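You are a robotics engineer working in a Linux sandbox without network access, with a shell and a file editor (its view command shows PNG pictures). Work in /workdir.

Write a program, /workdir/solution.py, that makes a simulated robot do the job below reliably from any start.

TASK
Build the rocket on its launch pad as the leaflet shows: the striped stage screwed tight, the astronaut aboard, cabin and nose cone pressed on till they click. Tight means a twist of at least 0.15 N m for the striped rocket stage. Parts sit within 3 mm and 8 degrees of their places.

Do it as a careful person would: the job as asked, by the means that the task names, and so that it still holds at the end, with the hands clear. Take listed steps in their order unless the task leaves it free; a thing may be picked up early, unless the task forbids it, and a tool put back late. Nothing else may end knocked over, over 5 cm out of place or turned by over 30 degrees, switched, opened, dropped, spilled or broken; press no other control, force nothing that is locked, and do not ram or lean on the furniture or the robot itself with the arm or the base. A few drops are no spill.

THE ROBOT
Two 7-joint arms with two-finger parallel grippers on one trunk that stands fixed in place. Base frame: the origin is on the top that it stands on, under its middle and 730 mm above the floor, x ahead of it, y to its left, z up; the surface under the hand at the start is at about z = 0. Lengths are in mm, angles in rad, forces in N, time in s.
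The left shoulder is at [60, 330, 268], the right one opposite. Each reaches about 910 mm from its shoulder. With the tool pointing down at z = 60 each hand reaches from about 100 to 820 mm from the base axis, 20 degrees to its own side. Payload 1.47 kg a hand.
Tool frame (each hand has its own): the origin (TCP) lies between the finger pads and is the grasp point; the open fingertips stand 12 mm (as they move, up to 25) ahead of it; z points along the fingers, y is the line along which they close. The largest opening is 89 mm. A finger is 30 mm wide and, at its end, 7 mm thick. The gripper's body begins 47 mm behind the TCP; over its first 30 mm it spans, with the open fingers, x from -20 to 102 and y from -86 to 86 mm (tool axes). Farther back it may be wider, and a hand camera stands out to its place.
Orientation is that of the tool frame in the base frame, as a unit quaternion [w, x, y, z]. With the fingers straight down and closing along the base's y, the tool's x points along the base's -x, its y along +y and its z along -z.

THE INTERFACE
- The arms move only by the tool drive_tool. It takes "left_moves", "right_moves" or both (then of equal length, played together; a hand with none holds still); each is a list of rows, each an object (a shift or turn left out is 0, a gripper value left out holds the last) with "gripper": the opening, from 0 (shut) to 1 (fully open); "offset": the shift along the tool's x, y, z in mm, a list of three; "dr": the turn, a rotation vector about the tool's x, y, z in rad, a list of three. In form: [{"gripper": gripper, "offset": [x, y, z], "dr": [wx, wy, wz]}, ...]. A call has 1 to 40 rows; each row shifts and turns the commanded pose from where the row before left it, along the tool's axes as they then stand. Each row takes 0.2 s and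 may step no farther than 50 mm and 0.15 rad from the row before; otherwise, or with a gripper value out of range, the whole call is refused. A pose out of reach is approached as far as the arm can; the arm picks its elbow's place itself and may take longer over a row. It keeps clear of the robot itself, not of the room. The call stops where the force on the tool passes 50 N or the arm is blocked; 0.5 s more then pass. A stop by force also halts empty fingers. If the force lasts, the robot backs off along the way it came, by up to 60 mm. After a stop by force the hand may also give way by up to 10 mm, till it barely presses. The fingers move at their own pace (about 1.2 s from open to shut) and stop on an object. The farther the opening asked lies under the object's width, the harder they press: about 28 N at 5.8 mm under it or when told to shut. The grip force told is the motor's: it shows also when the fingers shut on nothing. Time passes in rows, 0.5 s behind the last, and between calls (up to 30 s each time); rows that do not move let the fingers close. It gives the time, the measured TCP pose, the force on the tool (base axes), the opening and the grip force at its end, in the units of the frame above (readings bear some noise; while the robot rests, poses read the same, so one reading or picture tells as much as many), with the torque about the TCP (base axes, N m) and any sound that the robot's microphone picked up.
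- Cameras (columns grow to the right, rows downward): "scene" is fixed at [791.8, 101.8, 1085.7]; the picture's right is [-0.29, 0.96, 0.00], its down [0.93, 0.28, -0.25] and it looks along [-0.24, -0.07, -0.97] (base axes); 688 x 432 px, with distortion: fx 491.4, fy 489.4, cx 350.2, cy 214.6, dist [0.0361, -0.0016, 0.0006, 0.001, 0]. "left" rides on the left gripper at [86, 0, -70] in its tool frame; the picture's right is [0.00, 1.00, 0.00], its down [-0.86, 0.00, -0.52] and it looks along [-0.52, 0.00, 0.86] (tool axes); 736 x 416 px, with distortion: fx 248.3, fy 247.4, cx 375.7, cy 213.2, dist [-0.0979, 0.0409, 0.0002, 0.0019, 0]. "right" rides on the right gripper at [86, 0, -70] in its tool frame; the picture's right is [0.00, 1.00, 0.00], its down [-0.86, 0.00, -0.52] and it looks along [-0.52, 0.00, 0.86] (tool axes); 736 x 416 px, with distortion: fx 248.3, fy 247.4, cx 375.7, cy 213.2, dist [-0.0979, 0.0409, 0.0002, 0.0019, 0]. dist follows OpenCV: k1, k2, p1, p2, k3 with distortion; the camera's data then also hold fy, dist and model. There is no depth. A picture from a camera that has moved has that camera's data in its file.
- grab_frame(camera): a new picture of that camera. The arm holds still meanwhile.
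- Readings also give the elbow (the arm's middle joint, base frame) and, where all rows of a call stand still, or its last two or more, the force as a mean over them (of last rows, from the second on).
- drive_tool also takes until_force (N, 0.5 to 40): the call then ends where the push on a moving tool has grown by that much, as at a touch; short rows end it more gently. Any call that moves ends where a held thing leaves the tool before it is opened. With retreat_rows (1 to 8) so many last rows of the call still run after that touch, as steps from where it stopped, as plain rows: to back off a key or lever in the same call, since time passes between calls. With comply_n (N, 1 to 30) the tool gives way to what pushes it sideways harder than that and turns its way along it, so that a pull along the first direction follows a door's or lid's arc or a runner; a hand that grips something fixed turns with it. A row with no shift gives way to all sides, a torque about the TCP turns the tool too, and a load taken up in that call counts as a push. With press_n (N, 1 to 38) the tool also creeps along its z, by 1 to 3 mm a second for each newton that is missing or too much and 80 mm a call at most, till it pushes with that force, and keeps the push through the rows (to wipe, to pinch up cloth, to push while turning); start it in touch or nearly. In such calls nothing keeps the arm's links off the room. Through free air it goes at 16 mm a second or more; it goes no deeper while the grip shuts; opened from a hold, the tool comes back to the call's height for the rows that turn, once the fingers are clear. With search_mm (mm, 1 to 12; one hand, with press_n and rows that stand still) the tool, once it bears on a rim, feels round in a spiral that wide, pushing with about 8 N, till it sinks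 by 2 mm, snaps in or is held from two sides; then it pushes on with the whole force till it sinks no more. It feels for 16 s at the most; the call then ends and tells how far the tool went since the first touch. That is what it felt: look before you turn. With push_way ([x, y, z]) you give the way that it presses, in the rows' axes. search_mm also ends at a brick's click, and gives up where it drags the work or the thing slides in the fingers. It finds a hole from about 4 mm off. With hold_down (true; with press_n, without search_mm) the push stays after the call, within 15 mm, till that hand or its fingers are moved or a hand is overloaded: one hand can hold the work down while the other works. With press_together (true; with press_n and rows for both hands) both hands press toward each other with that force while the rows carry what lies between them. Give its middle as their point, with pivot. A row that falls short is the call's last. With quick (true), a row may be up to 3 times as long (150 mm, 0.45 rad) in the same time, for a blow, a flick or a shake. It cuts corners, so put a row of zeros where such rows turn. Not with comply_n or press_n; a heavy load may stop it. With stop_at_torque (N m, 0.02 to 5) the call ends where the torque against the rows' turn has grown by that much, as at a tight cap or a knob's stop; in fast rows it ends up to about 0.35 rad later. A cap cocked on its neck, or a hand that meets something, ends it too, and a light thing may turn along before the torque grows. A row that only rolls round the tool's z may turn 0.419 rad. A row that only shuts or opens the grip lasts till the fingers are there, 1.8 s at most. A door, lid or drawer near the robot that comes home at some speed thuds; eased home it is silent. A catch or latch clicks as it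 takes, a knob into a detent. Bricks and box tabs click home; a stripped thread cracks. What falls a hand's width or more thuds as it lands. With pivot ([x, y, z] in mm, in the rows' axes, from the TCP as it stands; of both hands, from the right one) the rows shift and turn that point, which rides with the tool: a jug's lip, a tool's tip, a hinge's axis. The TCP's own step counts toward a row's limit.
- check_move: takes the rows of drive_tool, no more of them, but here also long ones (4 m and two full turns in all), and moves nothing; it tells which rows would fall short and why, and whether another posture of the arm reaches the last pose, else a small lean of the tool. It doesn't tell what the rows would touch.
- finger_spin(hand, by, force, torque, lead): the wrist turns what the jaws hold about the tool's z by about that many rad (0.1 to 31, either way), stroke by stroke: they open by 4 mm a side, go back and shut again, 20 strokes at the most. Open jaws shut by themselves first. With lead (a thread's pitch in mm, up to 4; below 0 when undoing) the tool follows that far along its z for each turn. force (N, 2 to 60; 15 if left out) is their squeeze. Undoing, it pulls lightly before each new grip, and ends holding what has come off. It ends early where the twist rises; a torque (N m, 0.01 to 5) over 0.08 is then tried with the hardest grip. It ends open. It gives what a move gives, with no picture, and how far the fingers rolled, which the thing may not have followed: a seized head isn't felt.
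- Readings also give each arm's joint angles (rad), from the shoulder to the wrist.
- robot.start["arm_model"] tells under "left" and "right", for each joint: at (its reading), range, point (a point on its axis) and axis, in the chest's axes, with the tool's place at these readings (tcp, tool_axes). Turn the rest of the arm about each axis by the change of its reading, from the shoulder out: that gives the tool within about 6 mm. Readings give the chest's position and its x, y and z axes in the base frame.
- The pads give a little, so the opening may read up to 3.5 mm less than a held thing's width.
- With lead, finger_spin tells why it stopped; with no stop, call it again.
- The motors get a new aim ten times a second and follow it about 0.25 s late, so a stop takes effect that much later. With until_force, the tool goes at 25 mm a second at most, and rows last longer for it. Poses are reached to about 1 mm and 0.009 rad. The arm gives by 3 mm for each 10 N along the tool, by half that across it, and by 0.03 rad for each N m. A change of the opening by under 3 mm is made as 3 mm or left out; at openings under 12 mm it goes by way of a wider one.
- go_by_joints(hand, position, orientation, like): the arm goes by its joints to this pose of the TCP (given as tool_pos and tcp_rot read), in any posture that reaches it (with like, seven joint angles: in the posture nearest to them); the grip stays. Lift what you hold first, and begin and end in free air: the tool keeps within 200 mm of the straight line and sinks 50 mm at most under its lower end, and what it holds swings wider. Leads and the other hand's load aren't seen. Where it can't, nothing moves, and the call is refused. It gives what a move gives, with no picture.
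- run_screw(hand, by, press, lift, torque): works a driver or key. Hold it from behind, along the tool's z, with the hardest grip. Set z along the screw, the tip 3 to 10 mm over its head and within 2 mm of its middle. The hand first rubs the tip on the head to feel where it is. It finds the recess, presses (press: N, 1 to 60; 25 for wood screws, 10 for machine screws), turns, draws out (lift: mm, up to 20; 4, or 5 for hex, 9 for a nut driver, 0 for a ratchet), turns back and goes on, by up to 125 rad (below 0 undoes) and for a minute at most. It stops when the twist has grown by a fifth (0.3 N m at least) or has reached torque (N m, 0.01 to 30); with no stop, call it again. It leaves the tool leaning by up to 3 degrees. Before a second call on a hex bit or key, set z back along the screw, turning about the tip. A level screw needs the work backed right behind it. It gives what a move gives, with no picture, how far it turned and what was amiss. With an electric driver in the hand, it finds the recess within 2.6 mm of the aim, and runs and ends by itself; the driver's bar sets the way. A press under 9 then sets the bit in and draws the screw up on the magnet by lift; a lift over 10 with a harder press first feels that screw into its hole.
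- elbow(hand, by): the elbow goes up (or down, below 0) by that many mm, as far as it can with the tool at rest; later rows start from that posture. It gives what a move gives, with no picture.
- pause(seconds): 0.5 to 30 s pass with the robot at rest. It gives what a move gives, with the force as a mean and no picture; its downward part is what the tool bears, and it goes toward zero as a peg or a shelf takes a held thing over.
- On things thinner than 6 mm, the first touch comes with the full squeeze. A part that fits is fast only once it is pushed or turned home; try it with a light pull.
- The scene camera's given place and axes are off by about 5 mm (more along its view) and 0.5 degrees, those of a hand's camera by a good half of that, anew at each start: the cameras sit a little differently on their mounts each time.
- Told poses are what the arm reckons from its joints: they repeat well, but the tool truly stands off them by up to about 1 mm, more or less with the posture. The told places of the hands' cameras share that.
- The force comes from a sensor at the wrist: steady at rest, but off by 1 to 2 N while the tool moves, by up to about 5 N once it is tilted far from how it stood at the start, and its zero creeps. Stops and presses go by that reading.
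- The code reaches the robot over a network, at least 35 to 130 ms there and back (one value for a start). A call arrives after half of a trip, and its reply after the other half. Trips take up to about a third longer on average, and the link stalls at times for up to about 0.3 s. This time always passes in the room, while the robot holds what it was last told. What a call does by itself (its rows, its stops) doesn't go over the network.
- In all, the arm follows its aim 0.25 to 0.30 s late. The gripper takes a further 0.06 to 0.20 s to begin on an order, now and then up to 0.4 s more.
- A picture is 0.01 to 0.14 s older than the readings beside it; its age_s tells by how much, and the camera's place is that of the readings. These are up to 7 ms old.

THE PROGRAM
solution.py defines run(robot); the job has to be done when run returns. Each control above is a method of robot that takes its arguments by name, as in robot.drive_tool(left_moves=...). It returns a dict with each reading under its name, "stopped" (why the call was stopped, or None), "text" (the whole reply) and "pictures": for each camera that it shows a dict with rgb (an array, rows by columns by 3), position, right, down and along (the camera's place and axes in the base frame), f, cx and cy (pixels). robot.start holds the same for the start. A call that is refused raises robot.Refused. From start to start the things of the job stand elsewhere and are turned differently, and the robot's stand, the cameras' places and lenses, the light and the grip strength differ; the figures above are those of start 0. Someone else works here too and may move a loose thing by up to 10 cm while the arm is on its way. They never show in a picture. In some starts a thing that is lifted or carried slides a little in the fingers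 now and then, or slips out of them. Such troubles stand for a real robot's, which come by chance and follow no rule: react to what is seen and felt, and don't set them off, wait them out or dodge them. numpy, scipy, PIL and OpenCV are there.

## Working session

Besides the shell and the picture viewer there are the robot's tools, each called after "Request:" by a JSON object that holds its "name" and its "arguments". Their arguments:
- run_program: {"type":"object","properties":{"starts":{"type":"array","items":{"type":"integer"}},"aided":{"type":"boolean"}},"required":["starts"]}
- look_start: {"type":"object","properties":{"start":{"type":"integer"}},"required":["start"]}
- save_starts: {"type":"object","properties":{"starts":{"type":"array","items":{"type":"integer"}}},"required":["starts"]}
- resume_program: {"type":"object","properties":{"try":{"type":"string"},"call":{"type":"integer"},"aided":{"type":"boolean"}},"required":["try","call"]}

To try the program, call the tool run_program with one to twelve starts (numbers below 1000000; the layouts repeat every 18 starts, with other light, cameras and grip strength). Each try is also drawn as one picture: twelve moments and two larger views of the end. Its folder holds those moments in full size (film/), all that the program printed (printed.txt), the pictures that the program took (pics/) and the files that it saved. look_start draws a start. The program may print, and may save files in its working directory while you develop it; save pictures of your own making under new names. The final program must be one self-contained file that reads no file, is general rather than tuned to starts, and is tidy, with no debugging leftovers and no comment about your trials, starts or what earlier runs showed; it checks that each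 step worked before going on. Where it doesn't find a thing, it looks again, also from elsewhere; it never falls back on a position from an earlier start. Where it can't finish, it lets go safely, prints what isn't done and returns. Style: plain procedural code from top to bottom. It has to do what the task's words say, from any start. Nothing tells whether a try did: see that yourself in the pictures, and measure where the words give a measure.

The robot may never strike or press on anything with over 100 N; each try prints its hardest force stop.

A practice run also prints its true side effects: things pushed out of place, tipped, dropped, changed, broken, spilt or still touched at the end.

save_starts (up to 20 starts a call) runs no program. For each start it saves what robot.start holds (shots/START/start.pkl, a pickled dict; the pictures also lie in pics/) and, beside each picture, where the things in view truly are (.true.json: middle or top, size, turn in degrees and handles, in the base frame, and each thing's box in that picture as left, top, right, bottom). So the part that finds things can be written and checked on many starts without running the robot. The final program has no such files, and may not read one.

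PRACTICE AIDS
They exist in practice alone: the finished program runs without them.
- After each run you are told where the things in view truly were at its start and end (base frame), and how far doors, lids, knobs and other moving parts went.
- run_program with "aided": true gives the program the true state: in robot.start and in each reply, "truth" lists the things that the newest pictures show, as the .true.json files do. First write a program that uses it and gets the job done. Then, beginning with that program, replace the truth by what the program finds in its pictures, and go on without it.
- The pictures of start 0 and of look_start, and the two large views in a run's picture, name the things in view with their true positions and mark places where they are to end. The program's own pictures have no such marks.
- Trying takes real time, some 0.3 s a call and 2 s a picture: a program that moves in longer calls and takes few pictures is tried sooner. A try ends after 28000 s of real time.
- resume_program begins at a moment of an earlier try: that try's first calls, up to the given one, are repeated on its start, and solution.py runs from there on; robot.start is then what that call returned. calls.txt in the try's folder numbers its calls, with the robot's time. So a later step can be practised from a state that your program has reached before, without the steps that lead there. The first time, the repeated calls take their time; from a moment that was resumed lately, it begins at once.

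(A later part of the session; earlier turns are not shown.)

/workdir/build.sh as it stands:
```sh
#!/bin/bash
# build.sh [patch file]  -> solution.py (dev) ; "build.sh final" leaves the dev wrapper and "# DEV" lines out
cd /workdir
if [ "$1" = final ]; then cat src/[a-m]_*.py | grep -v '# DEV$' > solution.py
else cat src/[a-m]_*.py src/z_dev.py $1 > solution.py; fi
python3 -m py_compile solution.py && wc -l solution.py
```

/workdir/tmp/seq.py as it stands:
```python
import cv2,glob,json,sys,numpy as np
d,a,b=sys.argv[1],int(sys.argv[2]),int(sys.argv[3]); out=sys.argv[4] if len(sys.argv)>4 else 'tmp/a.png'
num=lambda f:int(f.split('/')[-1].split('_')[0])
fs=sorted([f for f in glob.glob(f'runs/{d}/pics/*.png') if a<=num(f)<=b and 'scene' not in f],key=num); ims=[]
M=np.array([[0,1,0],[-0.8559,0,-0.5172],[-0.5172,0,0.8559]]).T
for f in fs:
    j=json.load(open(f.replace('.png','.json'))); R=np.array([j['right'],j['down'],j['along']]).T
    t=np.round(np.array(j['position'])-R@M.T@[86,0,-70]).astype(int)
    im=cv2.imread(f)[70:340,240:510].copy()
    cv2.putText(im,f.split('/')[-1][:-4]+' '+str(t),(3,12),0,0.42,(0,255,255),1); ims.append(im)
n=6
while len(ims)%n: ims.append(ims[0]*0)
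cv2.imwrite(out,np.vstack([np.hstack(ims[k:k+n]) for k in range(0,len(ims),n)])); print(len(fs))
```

```bash
cd /workdir && python3 tmp/seq.py 050_start303 138 193 && grep -n "" runs/050_start303/calls.txt | sed -n 150,195p
```

```text
12
150:150 287.7 s drive_tool
151:151 289.1 s drive_tool
152:152 290.4 s drive_tool
153:153 290.4 s grab_frame
154:154 291.9 s drive_tool
155:155 294.3 s go_by_joints
156:156 296.2 s drive_tool
157:157 296.2 s grab_frame
158:158 298.2 s drive_tool
159:159 299.9 s drive_tool
160:160 302.0 s drive_tool
161:161 303.8 s drive_tool
162:162 305.4 s drive_tool
163:163 307.9 s drive_tool
164:164 311.0 s go_by_joints
165:165 311.0 s grab_frame
166:166 311.1 s grab_frame
167:167 314.5 s go_by_joints
168:168 315.8 s drive_tool
169:169 316.6 s go_by_joints
170:170 317.7 s drive_tool
171:171 318.8 s drive_tool
172:172 321.2 s go_by_joints
173:173 322.3 s drive_tool
174:174 323.4 s drive_tool
175:175 325.9 s go_by_joints
176:176 326.9 s drive_tool
177:177 328.8 s drive_tool
178:178 334.9 s go_by_joints
179:179 335.9 s drive_tool
180:180 336.0 s grab_frame
181:181 337.3 s drive_tool
182:182 338.3 s drive_tool
183:183 339.5 s drive_tool
184:184 340.8 s drive_tool
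185:185 342.0 s drive_tool
186:186 343.2 s drive_tool
187:187 345.1 s drive_tool
188:188 346.7 s drive_tool
189:189 348.6 s go_by_joints
190:190 348.7 s grab_frame
191:191 352.1 s go_by_joints
192:192 352.2 s grab_frame
193:193 356.8 s go_by_joints
194:194 359.4 s drive_tool
195:195 362.7 s go_by_joints
```

View /workdir/tmp/a.png

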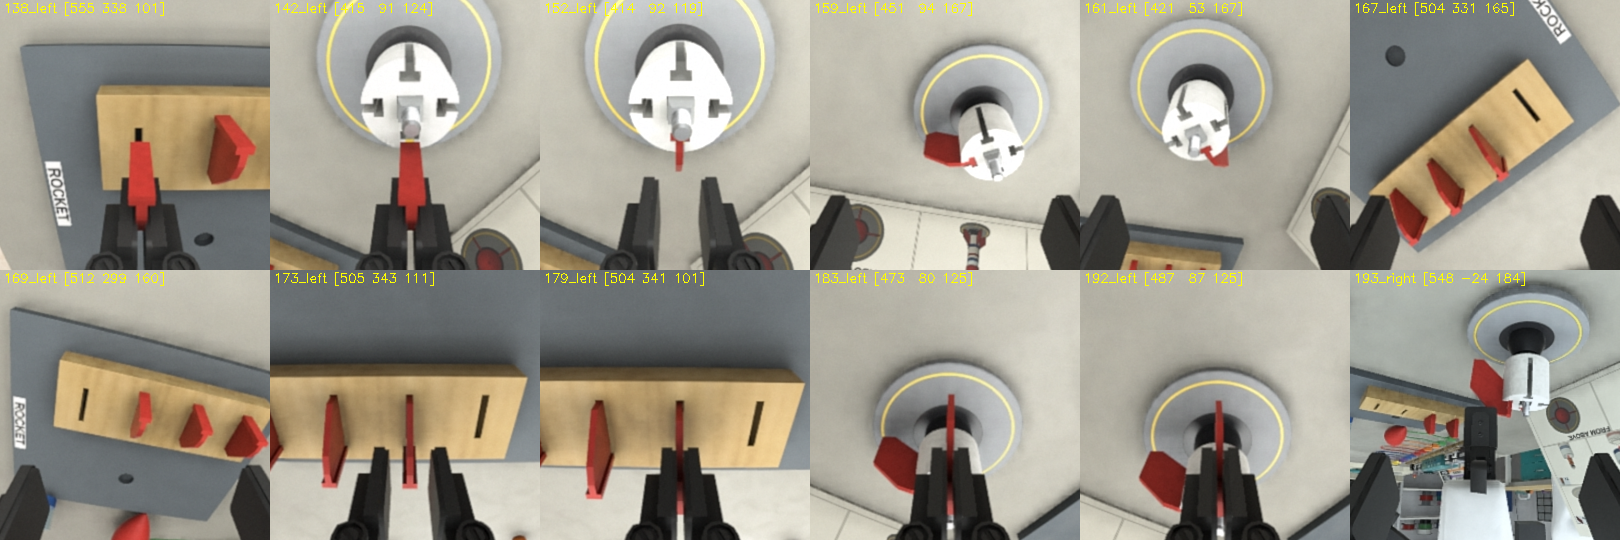

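```bash
cd /workdir && bash build.sh final && cp solution.py old/final_051.py && cp -r src old/src_0600 && grep -n "DEV\|truth\|open(\|import " solution.py
```

```text
2156 solution.py
7:import itertools
9:import cv2
10:import numpy as np
11:from scipy import fft
12:from scipy.optimize import linear_sum_assignment
13:from scipy.spatial.transform import Rotation
```

Request:
{"name": "run_program", "arguments": {"starts": [324,325,326,327,328,329]}}

```text
start 324: the program ran to its end; ended at 940 s after 542 calls; force stops 0; side effects: none; picture: runs/051_start324/film.png
truly, at the start (base frame, mm): launch pad middle [457.0, 16.0, 52.0], turned 115.0 degrees; rocket nozzle middle [441.0, -149.0, 12.0], turned -55.0 degrees; slotted tail section middle [431.0, -313.0, 34.0], turned -164.0 degrees; locking ring middle [534.0, -254.0, 17.0], turned 102.0 degrees; rocket fin middle [587.0, 275.0, 43.0], turned 85.0 degrees; rocket fin middle [537.0, 279.0, 43.0], turned 85.0 degrees; rocket fin middle [488.0, 283.0, 43.0], turned 85.0 degrees; rocket fin middle [438.0, 287.0, 43.0], turned 85.0 degrees; astronaut figure middle [451.0, 170.0, 23.0], turned -25.0 degrees; striped rocket stage middle [647.0, -34.0, 29.0], turned 164.0 degrees; rocket cabin middle [592.0, 122.0, 20.0], turned 91.0 degrees; nose cone middle [398.0, 404.0, 31.0], turned -147.0 degrees; toy rocket leaflet middle [174.0, 6.0, 133.0], turned 89.0 degrees; hull board middle [491.0, -296.0, 6.0], turned 88.0 degrees; fin board middle [527.0, 341.0, 17.0], turned 85.0 degrees
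truly, at the end (base frame, mm): launch pad middle [457.0, 16.0, 52.0], turned 115.0 degrees; rocket nozzle middle [457.0, 17.0, 24.0], turned -71.0 degrees; slotted tail section middle [457.0, 16.0, 58.0], turned -154.0 degrees; locking ring middle [457.0, 16.0, 85.0], turned 174.0 degrees; rocket fin middle [441.0, 48.0, 49.0], turned 116.0 degrees; rocket fin middle [489.0, 32.0, 49.0], turned 26.0 degrees; rocket fin middle [425.0, 0.0, 49.0], turned -154.0 degrees; rocket fin middle [473.0, -16.0, 49.0], turned -64.0 degrees; striped rocket stage middle [457.0, 16.0, 118.0], turned 167.0 degrees; rocket cabin middle [457.0, 16.0, 160.0], turned 82.0 degrees; nose cone middle [457.0, 16.0, 208.0], turned 88.0 degrees; toy rocket leaflet middle [174.0, 6.0, 133.0], turned 89.0 degrees; hull board middle [491.0, -296.0, 6.0], turned 88.0 degrees; fin board middle [527.0, 341.0, 17.0], turned 85.0 degrees
put_on astronaut: the astronaut is not seen in its place
Not done: nothing

start 325: the program ran to its end; ended at 869 s after 515 calls; force stops 0; side effects: none; picture: runs/051_start325/film.png
truly, at the start (base frame, mm): launch pad middle [413.0, -106.0, 52.0], turned 90.0 degrees; rocket nozzle middle [576.0, -184.0, 12.0], turned -126.0 degrees; slotted tail section middle [418.0, -293.0, 34.0], turned 110.0 degrees; locking ring middle [392.0, -397.0, 17.0], turned -137.0 degrees; rocket fin middle [532.0, 169.0, 43.0], turned 84.0 degrees; rocket fin middle [482.0, 175.0, 43.0], turned 84.0 degrees; rocket fin middle [433.0, 180.0, 43.0], turned 84.0 degrees; rocket fin middle [383.0, 186.0, 43.0], turned 84.0 degrees; astronaut figure middle [418.0, 54.0, 23.0], turned -31.0 degrees; striped rocket stage middle [652.0, -162.0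, 29.0], turned 15.0 degrees; rocket cabin middle [588.0, 253.0, 32.0], turned 165.0 degrees; nose cone middle [509.0, 89.0, 20.0], turned 131.0 degrees; toy rocket leaflet middle [169.0, -41.0, 133.0], turned 94.0 degrees; hull board middle [481.0, -398.0, 6.0], turned 87.0 degrees; fin board middle [474.0, 237.0, 17.0], turned 84.0 degrees
truly, at the end (base frame, mm): launch pad middle [412.0, -106.0, 52.0], turned 90.0 degrees; rocket nozzle middle [412.0, -107.0, 24.0], turned -117.0 degrees; slotted tail section middle [412.0, -106.0, 58.0], turned -179.0 degrees; locking ring middle [412.0, -106.0, 85.0], turned -105.0 degrees; rocket fin middle [411.0, -70.0, 49.0], turned 91.0 degrees; rocket fin middle [376.0, -107.0, 49.0], turned -179.0 degrees; rocket fin middle [448.0, -106.0, 49.0], turned 1.0 degrees; rocket fin middle [413.0, -142.0, 49.0], turned -89.0 degrees; striped rocket stage middle [412.0, -106.0, 118.0], turned -9.0 degrees; rocket cabin middle [412.0, -106.0, 160.0], turned 111.0 degrees; nose cone middle [412.0, -106.0, 208.0], turned 6.0 degrees; green test lead middle [381.0, 490.0, 3.0]; green lead plug middle [281.0, 452.0, 7.0], turned 90.0 degrees; green lead plug middle [281.0, 528.0, 7.0], turned 90.0 degrees; orange lead plug middle [282.0, 588.0, 7.0], turned 90.0 degrees; fin board middle [474.0, 237.0, 17.0], turned 84.0 degrees
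Not done: nothing

start 326: the program ran to its end; ended at 903 s after 512 calls; force stops 0; side effects: none; picture: runs/051_start326/film.png
truly, at the start (base frame, mm): launch pad middle [467.0, 58.0, 52.0], turned 106.0 degrees; rocket nozzle middle [639.0, 80.0, 12.0], turned 82.0 degrees; slotted tail section middle [501.0, -87.0, 22.0], turned -122.0 degrees; locking ring middle [374.0, -225.0, 12.0], turned 178.0 degrees; rocket fin middle [536.0, 248.0, 43.0], turned 92.0 degrees; rocket fin middle [486.0, 246.0, 43.0], turned 92.0 degrees; rocket fin middle [436.0, 245.0, 43.0], turned 92.0 degrees; rocket fin middle [386.0, 243.0, 43.0], turned 92.0 degrees; astronaut figure middle [345.0, 127.0, 23.0], turned -146.0 degrees; striped rocket stage middle [657.0, -90.0, 29.0], turned 80.0 degrees; rocket cabin middle [540.0, 316.0, 32.0], turned 71.0 degrees; nose cone middle [369.0, 438.0, 27.0], turned -178.0 degrees; hull board middle [520.0, -290.0, 6.0], turned 79.0 degrees; toy rocket leaflet middle [172.0, 18.0, 133.0], turned 94.0 degrees; fin board middle [469.0, 307.0, 17.0], turned 92.0 degrees
truly, at the end (base frame, mm): launch pad middle [467.0, 59.0, 52.0], turned 106.0 degrees; rocket nozzle middle [467.0, 59.0, 24.0], turned 174.0 degrees; slotted tail section middle [468.0, 58.0, 58.0], turned -74.0 degrees; locking ring middle [468.0, 59.0, 85.0], turned -122.0 degrees; rocket fin middle [457.0, 92.0, 49.0], turned 106.0 degrees; rocket fin middle [433.0, 48.0, 49.0], turned -164.0 degrees; rocket fin middle [502.0, 68.0, 49.0], turned 16.0 degrees; rocket fin middle [478.0, 24.0, 49.0], turned -74.0 degrees; astronaut figure middle [468.0, 59.0, 175.0], turned -130.0 degrees; striped rocket stage middle [467.0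, 59.0, 118.0], turned 84.0 degrees; rocket cabin middle [467.0, 59.0, 160.0], turned -6.0 degrees; nose cone middle [467.0, 59.0, 208.0], turned 34.0 degrees; toy rocket leaflet middle [172.0, 18.0, 133.0], turned 94.0 degrees; fin board middle [468.0, 307.0, 17.0], turned 92.0 degrees; hull board middle [520.0, -290.0, 6.0], turned 79.0 degrees
Not done: nothing

start 327: the program ran to its end; ended at 913 s after 534 calls; force stops 0; side effects: none; picture: runs/051_start327/film.png
truly, at the start (base frame, mm): launch pad middle [476.0, -67.0, 52.0], turned 122.0 degrees; rocket nozzle middle [342.0, -379.0, 20.0], turned -135.0 degrees; slotted tail section middle [543.0, -371.0, 34.0], turned 164.0 degrees; locking ring middle [620.0, -80.0, 5.0], turned 105.0 degrees; rocket fin middle [575.0, 179.0, 43.0], turned 86.0 degrees; rocket fin middle [525.0, 183.0, 43.0], turned 86.0 degrees; rocket fin middle [475.0, 187.0, 43.0], turned 86.0 degrees; rocket fin middle [425.0, 190.0, 43.0], turned 86.0 degrees; astronaut figure middle [484.0, 80.0, 23.0], turned -83.0 degrees; striped rocket stage middle [477.0, -271.0, 41.0], turned 11.0 degrees; rocket cabin middle [562.0, 100.0, 26.0], turned -144.0 degrees; nose cone middle [599.0, 268.0, 31.0], turned -154.0 degrees; fin board middle [515.0, 245.0, 17.0], turned 86.0 degrees; toy rocket leaflet middle [218.0, -83.0, 133.0], turned 91.0 degrees; hull board middle [493.0, -332.0, 6.0], turned 90.0 degrees; green lead plug middle [281.0, 452.0, 7.0], turned 90.0 degrees
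truly, at the end (base frame, mm): launch pad middle [475.0, -67.0, 52.0], turned 122.0 degrees; rocket nozzle middle [475.0, -67.0, 24.0], turned -114.0 degrees; slotted tail section middle [475.0, -67.0, 58.0], turned -148.0 degrees; locking ring middle [475.0, -68.0, 85.0], turned 117.0 degrees; rocket fin middle [456.0, -37.0, 49.0], turned 122.0 degrees; rocket fin middle [505.0, -48.0, 49.0], turned 32.0 degrees; rocket fin middle [445.0, -86.0, 49.0], turned -148.0 degrees; rocket fin middle [493.0, -97.0, 49.0], turned -58.0 degrees; striped rocket stage middle [475.0, -67.0, 118.0], turned 23.0 degrees; rocket cabin middle [475.0, -67.0, 160.0], turned -122.0 degrees; nose cone middle [475.0, -67.0, 208.0], turned 10.0 degrees; toy rocket leaflet middle [218.0, -83.0, 133.0], turned 91.0 degrees; fin board middle [514.0, 245.0, 17.0], turned 85.0 degrees; hull board middle [493.0, -332.0, 6.0], turned 90.0 degrees
put_on nozzle: the nozzle is no longer where it was
Not done: nothing

start 328: the program ran to its end; ended at 875 s after 524 calls; force stops 0; side effects: none; picture: runs/051_start328/film.png
truly, at the start (base frame, mm): launch pad middle [421.0, -41.0, 52.0], turned 7.0 degrees; rocket nozzle middle [388.0, -250.0, 20.0], turned -145.0 degrees; slotted tail section middle [541.0, -355.0, 34.0], turned -113.0 degrees; locking ring middle [634.0, -102.0, 5.0], turned -31.0 degrees; rocket fin middle [587.0, 174.0, 43.0], turned 93.0 degrees; rocket fin middle [537.0, 171.0, 43.0], turned 93.0 degrees; rocket fin middle [487.0, 168.0, 43.0], turned 93.0 degrees; rocket fin middle [437.0, 166.0, 43.0], turned 93.0 degrees; astronaut figure middle [335.0, 164.0, 23.0], turned 118.0 degrees; striped rocket stage middle [535.0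, -197.0, 29.0], turned 26.0 degrees; rocket cabin middle [541.0, 5.0, 20.0], turned 74.0 degrees; nose cone middle [580.0, 418.0, 20.0], turned 20.0 degrees; toy rocket leaflet middle [183.0, -36.0, 133.0], turned 93.0 degrees; hull board middle [491.0, -379.0, 6.0], turned 92.0 degrees; fin board middle [519.0, 231.0, 17.0], turned 93.0 degrees
truly, at the end (base frame, mm): launch pad middle [420.0, -41.0, 52.0], turned 8.0 degrees; rocket nozzle middle [420.0, -41.0, 24.0], turned 170.0 degrees; slotted tail section middle [420.0, -41.0, 58.0], turned -83.0 degrees; locking ring middle [420.0, -42.0, 85.0], turned -14.0 degrees; rocket fin middle [416.0, -6.0, 49.0], turned 97.0 degrees; rocket fin middle [385.0, -46.0, 49.0], turned -173.0 degrees; rocket fin middle [456.0, -36.0, 49.0], turned 7.0 degrees; rocket fin middle [425.0, -76.0, 49.0], turned -83.0 degrees; striped rocket stage middle [420.0, -41.0, 118.0], turned 37.0 degrees; rocket cabin middle [420.0, -41.0, 160.0], turned 71.0 degrees; nose cone middle [420.0, -41.0, 208.0], turned 54.0 degrees; green test lead middle [381.0, 490.0, 3.0]; toy rocket leaflet middle [183.0, -36.0, 133.0], turned 93.0 degrees; green lead plug middle [281.0, 452.0, 7.0], turned 90.0 degrees; hull board middle [491.0, -379.0, 6.0], turned 92.0 degrees; green lead plug middle [281.0, 528.0, 7.0], turned 90.0 degrees
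put_on nose: the nose slipped out of the left hand
Not done: nothing

start 329: the program ran to its end; ended at 1030 s after 584 calls; force stops 0; side effects: none; picture: runs/051_start329/film.png
truly, at the start (base frame, mm): launch pad middle [470.0, -37.0, 52.0], turned -162.0 degrees; rocket nozzle middle [604.0, -232.0, 24.0], turned -33.0 degrees; slotted tail section middle [365.0, -388.0, 34.0], turned 24.0 degrees; locking ring middle [495.0, -383.0, 17.0], turned -82.0 degrees; rocket fin middle [543.0, 238.0, 43.0], turned 92.0 degrees; rocket fin middle [493.0, 236.0, 43.0], turned 92.0 degrees; rocket fin middle [443.0, 235.0, 43.0], turned 92.0 degrees; rocket fin middle [393.0, 233.0, 43.0], turned 92.0 degrees; astronaut figure middle [658.0, 213.0, 23.0], turned -35.0 degrees; striped rocket stage middle [464.0, -481.0, 34.0], turned 134.0 degrees; rocket cabin middle [392.0, 143.0, 20.0], turned -132.0 degrees; nose cone middle [495.0, 77.0, 20.0], turned -91.0 degrees; hull board middle [504.0, -333.0, 6.0], turned 90.0 degrees; fin board middle [476.0, 297.0, 17.0], turned 92.0 degrees; toy rocket leaflet middle [182.0, -25.0, 133.0], turned 87.0 degrees
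truly, at the end (base frame, mm): launch pad middle [470.0, -37.0, 52.0], turned -160.0 degrees; rocket nozzle middle [470.0, -37.0, 24.0], turned -6.0 degrees; slotted tail section middle [470.0, -37.0, 58.0], turned 21.0 degrees; locking ring middle [470.0, -37.0, 85.0], turned -58.0 degrees; rocket fin middle [457.0, -4.0, 49.0], turned 111.0 degrees; rocket fin middle [437.0, -50.0, 49.0], turned -159.0 degrees; rocket fin middle [503.0, -25.0, 49.0], turned 21.0 degrees; rocket fin middle [483.0, -71.0, 49.0], turned -69.0 degrees; astronaut figure middle [470.0, -38.0, 175.0], turned -59.0 degrees; striped rocket stage middle [470.0, -37.0, 118.0], turned -105.0 degrees; rocket cabin middle [470.0, -37.0, 160.0], turned -108.0 degrees; nose cone middle [470.0, -37.0, 208.0], turned 28.0 degrees; hull board middle [504.0, -333.0, 6.0], turned 90.0 degrees; green test lead middle [381.0, 540.0, 3.0]; green lead plug middle [281.0, 502.0, 7.0], turned 90.0 degrees; fin board middle [475.0, 297.0, 17.0], turned 92.0 degrees
Not done: nothing
```

```bash
cd /workdir; cat tmp/astro.py; python3 tmp/astro.py 051; ls runs/051_start324/pics | grep png | sort -n | tail -24 | tr '\n' ' '
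```

```text
import cv2,glob,json,sys,numpy as np
# last picture from over the rocket with the tool at astronaut height + approach
run=sys.argv[1]; ims=[]
for d in sorted(glob.glob(f'runs/{run}_start*')):
    fs=sorted(glob.glob(d+'/pics/*.json'),key=lambda f:int(f.split('/')[-1].split('_')[0]))
    fs=[f for f in fs if 'scene' not in f]
    tools=[]
    for f in fs:
        j=json.load(open(f)); R=np.array([j['right'],j['down'],j['along']]).T
        M=np.array([[0,1,0],[-0.8559,0,-0.5172],[-0.5172,0,0.8559]]).T
        T=R@M.T; tools.append(np.array(j['position'])-T@[86,0,-70])
    tools=np.array(tools); c=tools[-1][:2]
    ks=[k for k in range(len(fs)) if np.linalg.norm(tools[k][:2]-c)<10]
    print(d,[(fs[k].split('/')[-1][:3],int(tools[k][2])) for k in ks[-9:]])
    k=[k for k in ks if 250<tools[k][2]<265]
    if not k: continue
    f=fs[k[-1]].replace('.json','.png')
    im=cv2.resize(cv2.imread(f)[90:300,290:470],None,fx=2.4,fy=2.4,interpolation=cv2.INTER_CUBIC)
    cv2.putText(im,d[-3:]+' '+f.split('/')[-1],(5,15),0,0.5,(0,255,255),1); ims.append(im)
while len(ims)%3: ims.append(ims[0]*0)
cv2.imwrite('tmp/a.png',np.vstack([np.hstack(ims[k:k+3]) for k in range(0,len(ims),3)]))
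runs/051_start324 [('422', 222), ('426', 226), ('462', 254), ('468', 259), ('489', 250), ('495', 255), ('564', 240), ('570', 247), ('573', 311)]
runs/051_start325 [('422', 182), ('443', 199), ('449', 223), ('453', 227), ('484', 253), ('491', 257), ('539', 241), ('545', 248), ('549', 312)]
runs/051_start326 [('418', 180), ('439', 199), ('446', 222), ('450', 226), ('486', 250), ('492', 255), ('535', 240), ('541', 247), ('544', 312)]
runs/051_start327 [('436', 180), ('456', 197), ('463', 227), ('467', 226), ('499', 251), ('506', 254), ('552', 240), ('561', 247), ('566', 312)]
runs/051_start328 [('400', 181), ('421', 198), ('427', 226), ('432', 227), ('466', 252), ('472', 255), ('547', 240), ('554', 248), ('558', 312)]
runs/051_start329 [('460', 180), ('481', 198), ('487', 223), ('492', 226), ('525', 251), ('532', 255), ('606', 241), ('616', 248), ('620', 312)]
468_left.png 474_left.png 476_left.png 480_left.png 485_left.png 489_left.png 495_left.png 499_left.png 501_left.png 507_left.png 512_left.png 516_left.png 524_left.png 526_left.png 530_left.png 535_left.png 539_left.png 549_left.png 551_left.png 555_left.png 560_left.png 564_left.png 570_left.png 573_left.png 
```

View /workdir/tmp/a.png

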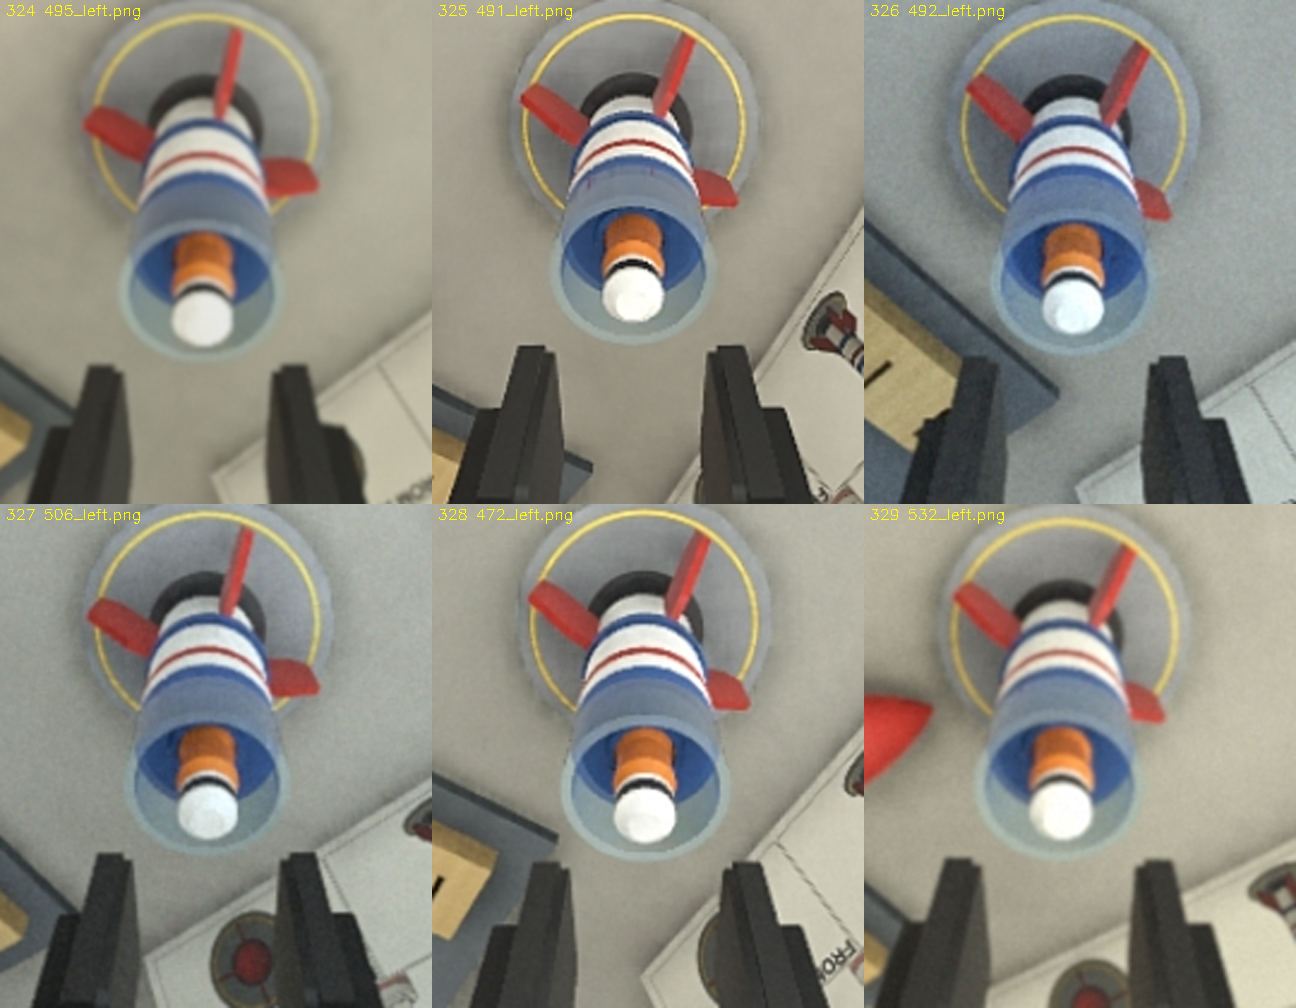

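```bash
cd /workdir && python3 tmp/seq.py 051_start324 450 501 tmp/b.png
```

```text
12
```

View /workdir/tmp/b.png

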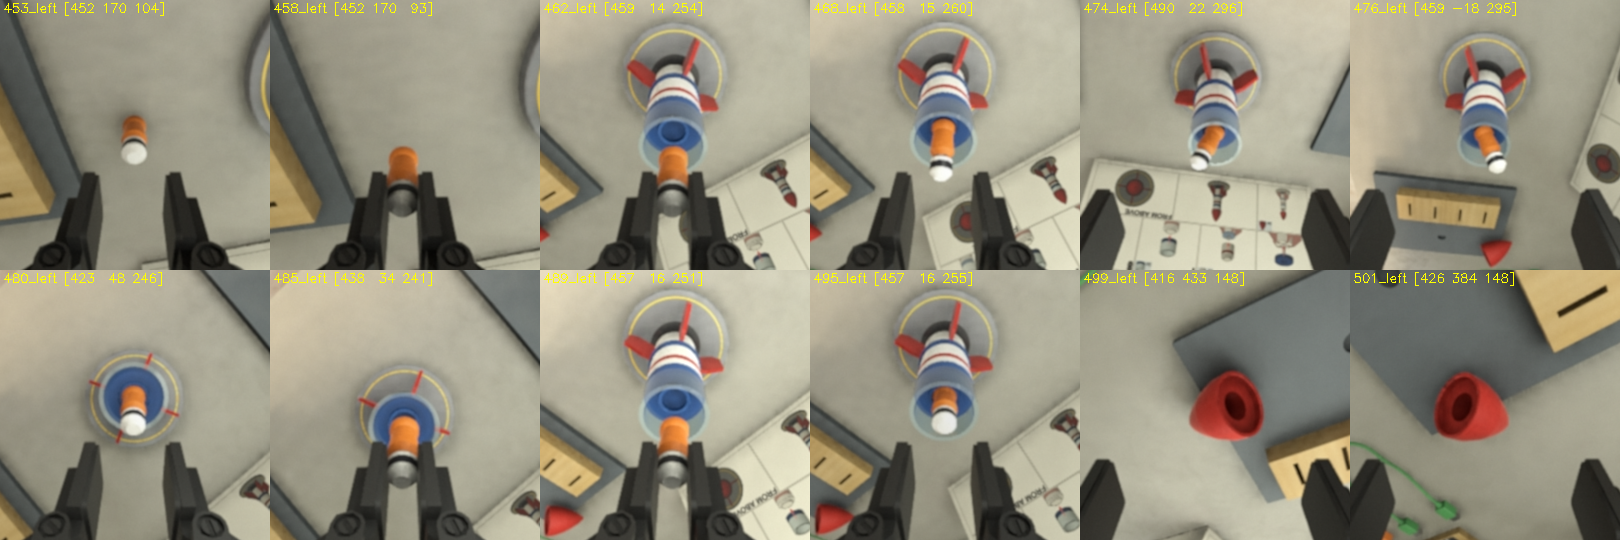

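Request:
{"name": "run_program", "arguments": {"starts": [330,331,332,333,334,335]}}

```text
start 330: the program ran to its end; ended at 1076 s after 639 calls; force stops 0; side effects: none; picture: runs/052_start330/film.png
truly, at the start (base frame, mm): launch pad middle [480.0, -35.0, 52.0], turned 138.0 degrees; rocket nozzle middle [391.0, -416.0, 20.0], turned -137.0 degrees; slotted tail section middle [543.0, -451.0, 22.0], turned 118.0 degrees; locking ring middle [631.0, -207.0, 17.0], turned 28.0 degrees; rocket fin middle [587.0, 236.0, 43.0], turned 90.0 degrees; rocket fin middle [537.0, 236.0, 43.0], turned 90.0 degrees; rocket fin middle [487.0, 236.0, 43.0], turned 90.0 degrees; rocket fin middle [437.0, 236.0, 43.0], turned 90.0 degrees; astronaut figure middle [669.0, 110.0, 23.0], turned 63.0 degrees; striped rocket stage middle [385.0, -260.0, 41.0], turned 118.0 degrees; rocket cabin middle [685.0, 234.0, 26.0], turned 106.0 degrees; nose cone middle [535.0, 151.0, 20.0], turned 48.0 degrees; hull board middle [491.0, -297.0, 6.0], turned 83.0 degrees; fin board middle [522.0, 297.0, 17.0], turned 90.0 degrees; toy rocket leaflet middle [187.0, -49.0, 133.0], turned 87.0 degrees
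truly, at the end (base frame, mm): launch pad middle [479.0, -35.0, 52.0], turned 138.0 degrees; rocket nozzle middle [479.0, -35.0, 24.0], turned -2.0 degrees; slotted tail section middle [479.0, -35.0, 58.0], turned -132.0 degrees; locking ring middle [479.0, -34.0, 85.0], turned 87.0 degrees; rocket fin middle [452.0, -11.0, 49.0], turned 138.0 degrees; rocket fin middle [503.0, -9.0, 49.0], turned 48.0 degrees; rocket fin middle [455.0, -62.0, 49.0], turned -132.0 degrees; rocket fin middle [506.0, -59.0, 49.0], turned -42.0 degrees; striped rocket stage middle [479.0, -35.0, 118.0], turned 132.0 degrees; rocket cabin middle [479.0, -35.0, 160.0], turned 60.0 degrees; nose cone middle [479.0, -35.0, 208.0], turned -8.0 degrees; hull board middle [491.0, -297.0, 6.0], turned 83.0 degrees; toy rocket leaflet middle [187.0, -49.0, 133.0], turned 87.0 degrees; green test lead middle [381.0, 540.0, 3.0]; green lead plug middle [281.0, 502.0, 7.0], turned 90.0 degrees; green lead plug middle [281.0, 578.0, 7.0], turned 90.0 degrees
put_on fin 4: the left hand can't bring the fin 4 to the rocket
put_on fin 4: the fin 4 slipped out of the right hand
put_on ring: the ring slipped out of the right hand
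Not done: nothing

start 331: the program ran to its end; ended at 1114 s after 632 calls; force stops 0; side effects: none; picture: runs/052_start331/film.png
truly, at the start (base frame, mm): launch pad middle [450.0, -60.0, 52.0], turned 90.0 degrees; rocket nozzle middle [686.0, -306.0, 18.0], turned -3.0 degrees; slotted tail section middle [603.0, -151.0, 22.0], turned -96.0 degrees; locking ring middle [369.0, -310.0, 13.0], turned -141.0 degrees; rocket fin middle [563.0, 192.0, 43.0], turned 93.0 degrees; rocket fin middle [513.0, 189.0, 43.0], turned 93.0 degrees; rocket fin middle [464.0, 187.0, 43.0], turned 93.0 degrees; rocket fin middle [414.0, 184.0, 43.0], turned 93.0 degrees; astronaut figure middle [609.0, -38.0, 23.0], turned 49.0 degrees; striped rocket stage middle [506.0, -173.0, 29.0], turned -174.0 degrees; rocket cabin middle [373.0, 290.0, 32.0], turned 163.0 degrees; nose cone middle [366.0, 62.0, 20.0], turned -161.0 degrees; toy rocket leaflet middle [218.0, -20.0, 133.0], turned 94.0 degrees; hull board middle [516.0, -364.0, 6.0], turned 83.0 degrees; fin board middle [495.0, 250.0, 17.0], turned 93.0 degrees
truly, at the end (base frame, mm): launch pad middle [450.0, -59.0, 52.0], turned 90.0 degrees; rocket nozzle middle [450.0, -59.0, 24.0], turned 96.0 degrees; slotted tail section middle [450.0, -60.0, 58.0], turned -90.0 degrees; locking ring middle [451.0, -59.0, 85.0], turned -162.0 degrees; rocket fin middle [450.0, -95.0, 49.0], turned -90.0 degrees; rocket fin middle [450.0, -24.0, 49.0], turned 90.0 degrees; rocket fin middle [415.0, -60.0, 49.0], turned 180.0 degrees; rocket fin middle [486.0, -60.0, 49.0], turned 0.0 degrees; astronaut figure middle [451.0, -59.0, 175.0], turned 61.0 degrees; striped rocket stage middle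 [450.0, -59.0, 118.0], turned -153.0 degrees; rocket cabin middle [450.0, -59.0, 160.0], turned 117.0 degrees; nose cone middle [450.0, -59.0, 208.0], turned -81.0 degrees; green test lead middle [381.0, 490.0, 3.0]; hull board middle [516.0, -364.0, 6.0], turned 83.0 degrees; green lead plug middle [281.0, 452.0, 7.0], turned 90.0 degrees; toy rocket leaflet middle [218.0, -20.0, 133.0], turned 94.0 degrees
put_on fin 1: the fin 1 slipped out of the left hand
Not done: nothing

start 332: the program ran to its end; ended at 907 s after 538 calls; force stops 0; side effects: none; picture: runs/052_start332/film.png
truly, at the start (base frame, mm): launch pad middle [466.0, -17.0, 52.0], turned -99.0 degrees; rocket nozzle middle [445.0, -208.0, 19.0], turned -176.0 degrees; slotted tail section middle [409.0, -455.0, 34.0], turned -70.0 degrees; locking ring middle [343.0, -302.0, 16.0], turned -63.0 degrees; rocket fin middle [536.0, 235.0, 43.0], turned 86.0 degrees; rocket fin middle [486.0, 238.0, 43.0], turned 86.0 degrees; rocket fin middle [437.0, 242.0, 43.0], turned 86.0 degrees; rocket fin middle [387.0, 245.0, 43.0], turned 86.0 degrees; astronaut figure middle [622.0, 156.0, 23.0], turned 59.0 degrees; striped rocket stage middle [660.0, -71.0, 29.0], turned 104.0 degrees; rocket cabin middle [590.0, 222.0, 32.0], turned -22.0 degrees; nose cone middle [597.0, 295.0, 31.0], turned -3.0 degrees; hull board middle [482.0, -348.0, 6.0], turned 84.0 degrees; fin board middle [476.0, 300.0, 17.0], turned 86.0 degrees; toy rocket leaflet middle [184.0, 39.0, 133.0], turned 84.0 degrees
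truly, at the end (base frame, mm): launch pad middle [465.0, -17.0, 52.0], turned -99.0 degrees; rocket nozzle middle [465.0, -17.0, 24.0], turned 160.0 degrees; slotted tail section middle [465.0, -17.0, 58.0], turned -10.0 degrees; locking ring middle [465.0, -17.0, 85.0], turned -129.0 degrees; rocket fin middle [472.0, 18.0, 49.0], turned 80.0 degrees; rocket fin middle [430.0, -10.0, 49.0], turned 170.0 degrees; rocket fin middle [459.0, -52.0, 49.0], turned -100.0 degrees; rocket fin middle [500.0, -23.0, 49.0], turned -10.0 degrees; striped rocket stage middle [465.0, -17.0, 118.0], turned 98.0 degrees; rocket cabin middle [465.0, -17.0, 160.0], turned -33.0 degrees; nose cone middle [465.0, -17.0, 208.0], turned 39.0 degrees; toy rocket leaflet middle [184.0, 39.0, 133.0], turned 84.0 degrees; green test lead middle [381.0, 540.0, 3.0]; green lead plug middle [281.0, 502.0, 7.0], turned 90.0 degrees; fin board middle [475.0, 300.0, 17.0], turned 86.0 degrees; green lead plug middle [281.0, 578.0, 7.0], turned 90.0 degrees
Not done: nothing

start 333: the program ran to its end; ended at 875 s after 500 calls; force stops 0; side effects: none; picture: runs/052_start333/film.png
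truly, at the start (base frame, mm): launch pad middle [480.0, 45.0, 52.0], turned 137.0 degrees; rocket nozzle middle [527.0, -367.0, 24.0], turned -160.0 degrees; slotted tail section middle [404.0, -152.0, 22.0], turned -54.0 degrees; locking ring middle [524.0, -114.0, 5.0], turned -34.0 degrees; rocket fin middle [562.0, 287.0, 43.0], turned 90.0 degrees; rocket fin middle [512.0, 287.0, 43.0], turned 90.0 degrees; rocket fin middle [462.0, 287.0, 43.0], turned 90.0 degrees; rocket fin middle [412.0, 287.0, 43.0], turned 90.0 degrees; astronaut figure middle [299.0, 312.0, 23.0], turned 78.0 degrees; striped rocket stage middle [333.0, -346.0, 41.0], turned -70.0 degrees; rocket cabin middle [528.0, 495.0, 20.0], turned -59.0 degrees; nose cone middle [336.0, 484.0, 19.0], turned 5.0 degrees; hull board middle [471.0, -307.0, 6.0], turned 85.0 degrees; toy rocket leaflet middle [206.0, 43.0, 133.0], turned 89.0 degrees; fin board middle [496.0, 348.0, 17.0], turned 90.0 degrees
truly, at the end (base frame, mm): launch pad middle [480.0, 45.0, 52.0], turned 137.0 degrees; rocket nozzle middle [481.0, 45.0, 24.0], turned -120.0 degrees; slotted tail section middle [481.0, 45.0, 58.0], turned -42.0 degrees; locking ring middle [481.0, 45.0, 85.0], turned -24.0 degrees; rocket fin middle [454.0, 68.0, 49.0], turned 138.0 degrees; rocket fin middle [505.0, 71.0, 49.0], turned 48.0 degrees; rocket fin middle [457.0, 18.0, 49.0], turned -132.0 degrees; rocket fin middle [507.0, 20.0, 49.0], turned -42.0 degrees; striped rocket stage middle [480.0, 45.0, 118.0], turned -25.0 degrees; rocket cabin middle [480.0, 45.0, 160.0], turned -169.0 degrees; nose cone middle [480.0, 45.0, 208.0], turned 53.0 degrees; toy rocket leaflet middle [206.0, 43.0, 133.0], turned 89.0 degrees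; hull board middle [471.0, -307.0, 6.0], turned 85.0 degrees; fin board middle [496.0, 348.0, 17.0], turned 90.0 degrees
Not done: nothing

start 334: the program ran to its end; ended at 923 s after 576 calls; force stops 0; side effects: none; picture: runs/052_start334/film.png
truly, at the start (base frame, mm): launch pad middle [470.0, -77.0, 52.0], turned 126.0 degrees; rocket nozzle middle [649.0, -71.0, 12.0], turned 121.0 degrees; slotted tail section middle [292.0, -314.0, 22.0], turned -97.0 degrees; locking ring middle [624.0, -341.0, 12.0], turned -4.0 degrees; rocket fin middle [530.0, 177.0, 43.0], turned 89.0 degrees; rocket fin middle [480.0, 179.0, 43.0], turned 89.0 degrees; rocket fin middle [430.0, 180.0, 43.0], turned 89.0 degrees; rocket fin middle [380.0, 181.0, 43.0], turned 89.0 degrees; astronaut figure middle [388.0, 46.0, 23.0], turned 93.0 degrees; striped rocket stage middle [475.0, -524.0, 24.0], turned 174.0 degrees; rocket cabin middle [565.0, 383.0, 20.0], turned -159.0 degrees; nose cone middle [407.0, 387.0, 23.0], turned 134.0 degrees; toy rocket leaflet middle [184.0, -17.0, 133.0], turned 96.0 degrees; hull board middle [468.0, -341.0, 6.0], turned 93.0 degrees; fin board middle [467.0, 240.0, 17.0], turned 89.0 degrees
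truly, at the end (base frame, mm): launch pad middle [470.0, -77.0, 52.0], turned 127.0 degrees; rocket nozzle middle [470.0, -77.0, 24.0], turned 109.0 degrees; slotted tail section middle [470.0, -77.0, 58.0], turned -53.0 degrees; locking ring middle [471.0, -77.0, 85.0], turned 28.0 degrees; rocket fin middle [448.0, -48.0, 49.0], turned 127.0 degrees; rocket fin middle [499.0, -56.0, 49.0], turned 37.0 degrees; rocket fin middle [442.0, -99.0, 49.0], turned -143.0 degrees; rocket fin middle [492.0, -105.0, 49.0], turned -53.0 degrees; striped rocket stage middle [470.0, -77.0, 118.0], turned -180.0 degrees; rocket cabin middle [470.0, -77.0, 160.0], turned 100.0 degrees; nose cone middle [470.0, -77.0, 208.0], turned 116.0 degrees; toy rocket leaflet middle [184.0, -17.0, 133.0], turned 96.0 degrees; hull board middle [468.0, -341.0, 6.0], turned 93.0 degrees; fin board middle [466.0, 240.0, 17.0], turned 89.0 degrees
put_on nose: the nose slipped out of the left hand
Not done: nothing

start 335: the program ran to its end; ended at 1010 s after 619 calls; force stops 0; side effects: none; picture: runs/052_start335/film.png
truly, at the start (base frame, mm): launch pad middle [462.0, -52.0, 52.0], turned 132.0 degrees; rocket nozzle middle [647.0, -424.0, 19.0], turned -77.0 degrees; slotted tail section middle [508.0, -307.0, 34.0], turned 173.0 degrees; locking ring middle [523.0, -466.0, 17.0], turned -25.0 degrees; rocket fin middle [560.0, 187.0, 43.0], turned 88.0 degrees; rocket fin middle [510.0, 189.0, 43.0], turned 88.0 degrees; rocket fin middle [460.0, 190.0, 43.0], turned 88.0 degrees; rocket fin middle [410.0, 191.0, 43.0], turned 88.0 degrees; astronaut figure middle [194.0, 226.0, 23.0], turned -58.0 degrees; striped rocket stage middle [375.0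, -197.0, 29.0], turned 129.0 degrees; rocket cabin middle [440.0, 344.0, 32.0], turned -52.0 degrees; nose cone middle [593.0, 107.0, 25.0], turned 22.0 degrees; hull board middle [488.0, -381.0, 6.0], turned 97.0 degrees; toy rocket leaflet middle [192.0, -35.0, 133.0], turned 93.0 degrees; fin board middle [497.0, 250.0, 17.0], turned 88.0 degrees
truly, at the end (base frame, mm): launch pad middle [462.0, -52.0, 52.0], turned 132.0 degrees; rocket nozzle middle [461.0, -52.0, 24.0], turned -115.0 degrees; slotted tail section middle [462.0, -52.0, 58.0], turned -138.0 degrees; locking ring middle [462.0, -52.0, 85.0], turned 66.0 degrees; rocket fin middle [438.0, -26.0, 49.0], turned 132.0 degrees; rocket fin middle [489.0, -28.0, 49.0], turned 42.0 degrees; rocket fin middle [436.0, -76.0, 49.0], turned -138.0 degrees; rocket fin middle [486.0, -79.0, 49.0], turned -48.0 degrees; striped rocket stage middle [462.0, -52.0, 118.0], turned 120.0 degrees; rocket cabin middle [462.0, -52.0, 160.0], turned -97.0 degrees; nose cone middle [462.0, -52.0, 208.0], turned 56.0 degrees; hull board middle [487.0, -381.0, 6.0], turned 97.0 degrees; green test lead middle [381.0, 490.0, 3.0]; green lead plug middle [281.0, 452.0, 7.0], turned 90.0 degrees; fin board middle [497.0, 250.0, 17.0], turned 88.0 degrees
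put_on nozzle: the fingers met something beside the nozzle
put_on nozzle: the fingers met something beside the nozzle
put_on nozzle: the fingers met something beside the nozzle
Not done: nothing
```

```bash
cd /workdir; cmp solution.py old/final_051.py && echo same; python3 tmp/astro.py 052; for d in runs/051_start* runs/052_start*; do echo "== $d"; cat $d/printed.txt; done
```

```text
same
runs/052_start330 [('521', 180), ('567', 197), ('573', 223), ('577', 227), ('608', 251), ('614', 255), ('663', 239), ('669', 248), ('673', 310)]
runs/052_start331 [('512', 180), ('532', 197), ('539', 223), ('543', 227), ('575', 252), ('581', 255), ('657', 240), ('663', 248), ('666', 312)]
runs/052_start332 [('422', 181), ('443', 197), ('450', 222), ('454', 227), ('486', 252), ('492', 259), ('563', 241), ('569', 248), ('573', 312)]
runs/052_start333 [('403', 180), ('425', 198), ('431', 223), ('435', 227), ('468', 250), ('475', 253), ('520', 239), ('526', 247), ('529', 312)]
runs/052_start334 [('443', 180), ('463', 198), ('470', 222), ('474', 226), ('512', 252), ('521', 256), ('596', 241), ('602', 252), ('606', 312)]
runs/052_start335 [('492', 180), ('512', 198), ('519', 223), ('523', 225), ('592', 252), ('598', 254), ('643', 241), ('649', 248), ('653', 311)]
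== runs/051_start324
put_on astronaut: the astronaut is not seen in its place
Not done: nothing
== runs/051_start325
Not done: nothing
== runs/051_start326
Not done: nothing
== runs/051_start327
put_on nozzle: the nozzle is no longer where it was
Not done: nothing
== runs/051_start328
put_on nose: the nose slipped out of the left hand
Not done: nothing
== runs/051_start329
Not done: nothing
== runs/052_start330
put_on fin 4: the left hand can't bring the fin 4 to the rocket
put_on fin 4: the fin 4 slipped out of the right hand
put_on ring: the ring slipped out of the right hand
Not done: nothing
== runs/052_start331
put_on fin 1: the fin 1 slipped out of the left hand
Not done: nothing
== runs/052_start332
Not done: nothing
== runs/052_start333
Not done: nothing
== runs/052_start334
put_on nose: the nose slipped out of the left hand
Not done: nothing
== runs/052_start335
put_on nozzle: the fingers met something beside the nozzle
put_on nozzle: the fingers met something beside the nozzle
put_on nozzle: the fingers met something beside the nozzle
Not done: nothing
```

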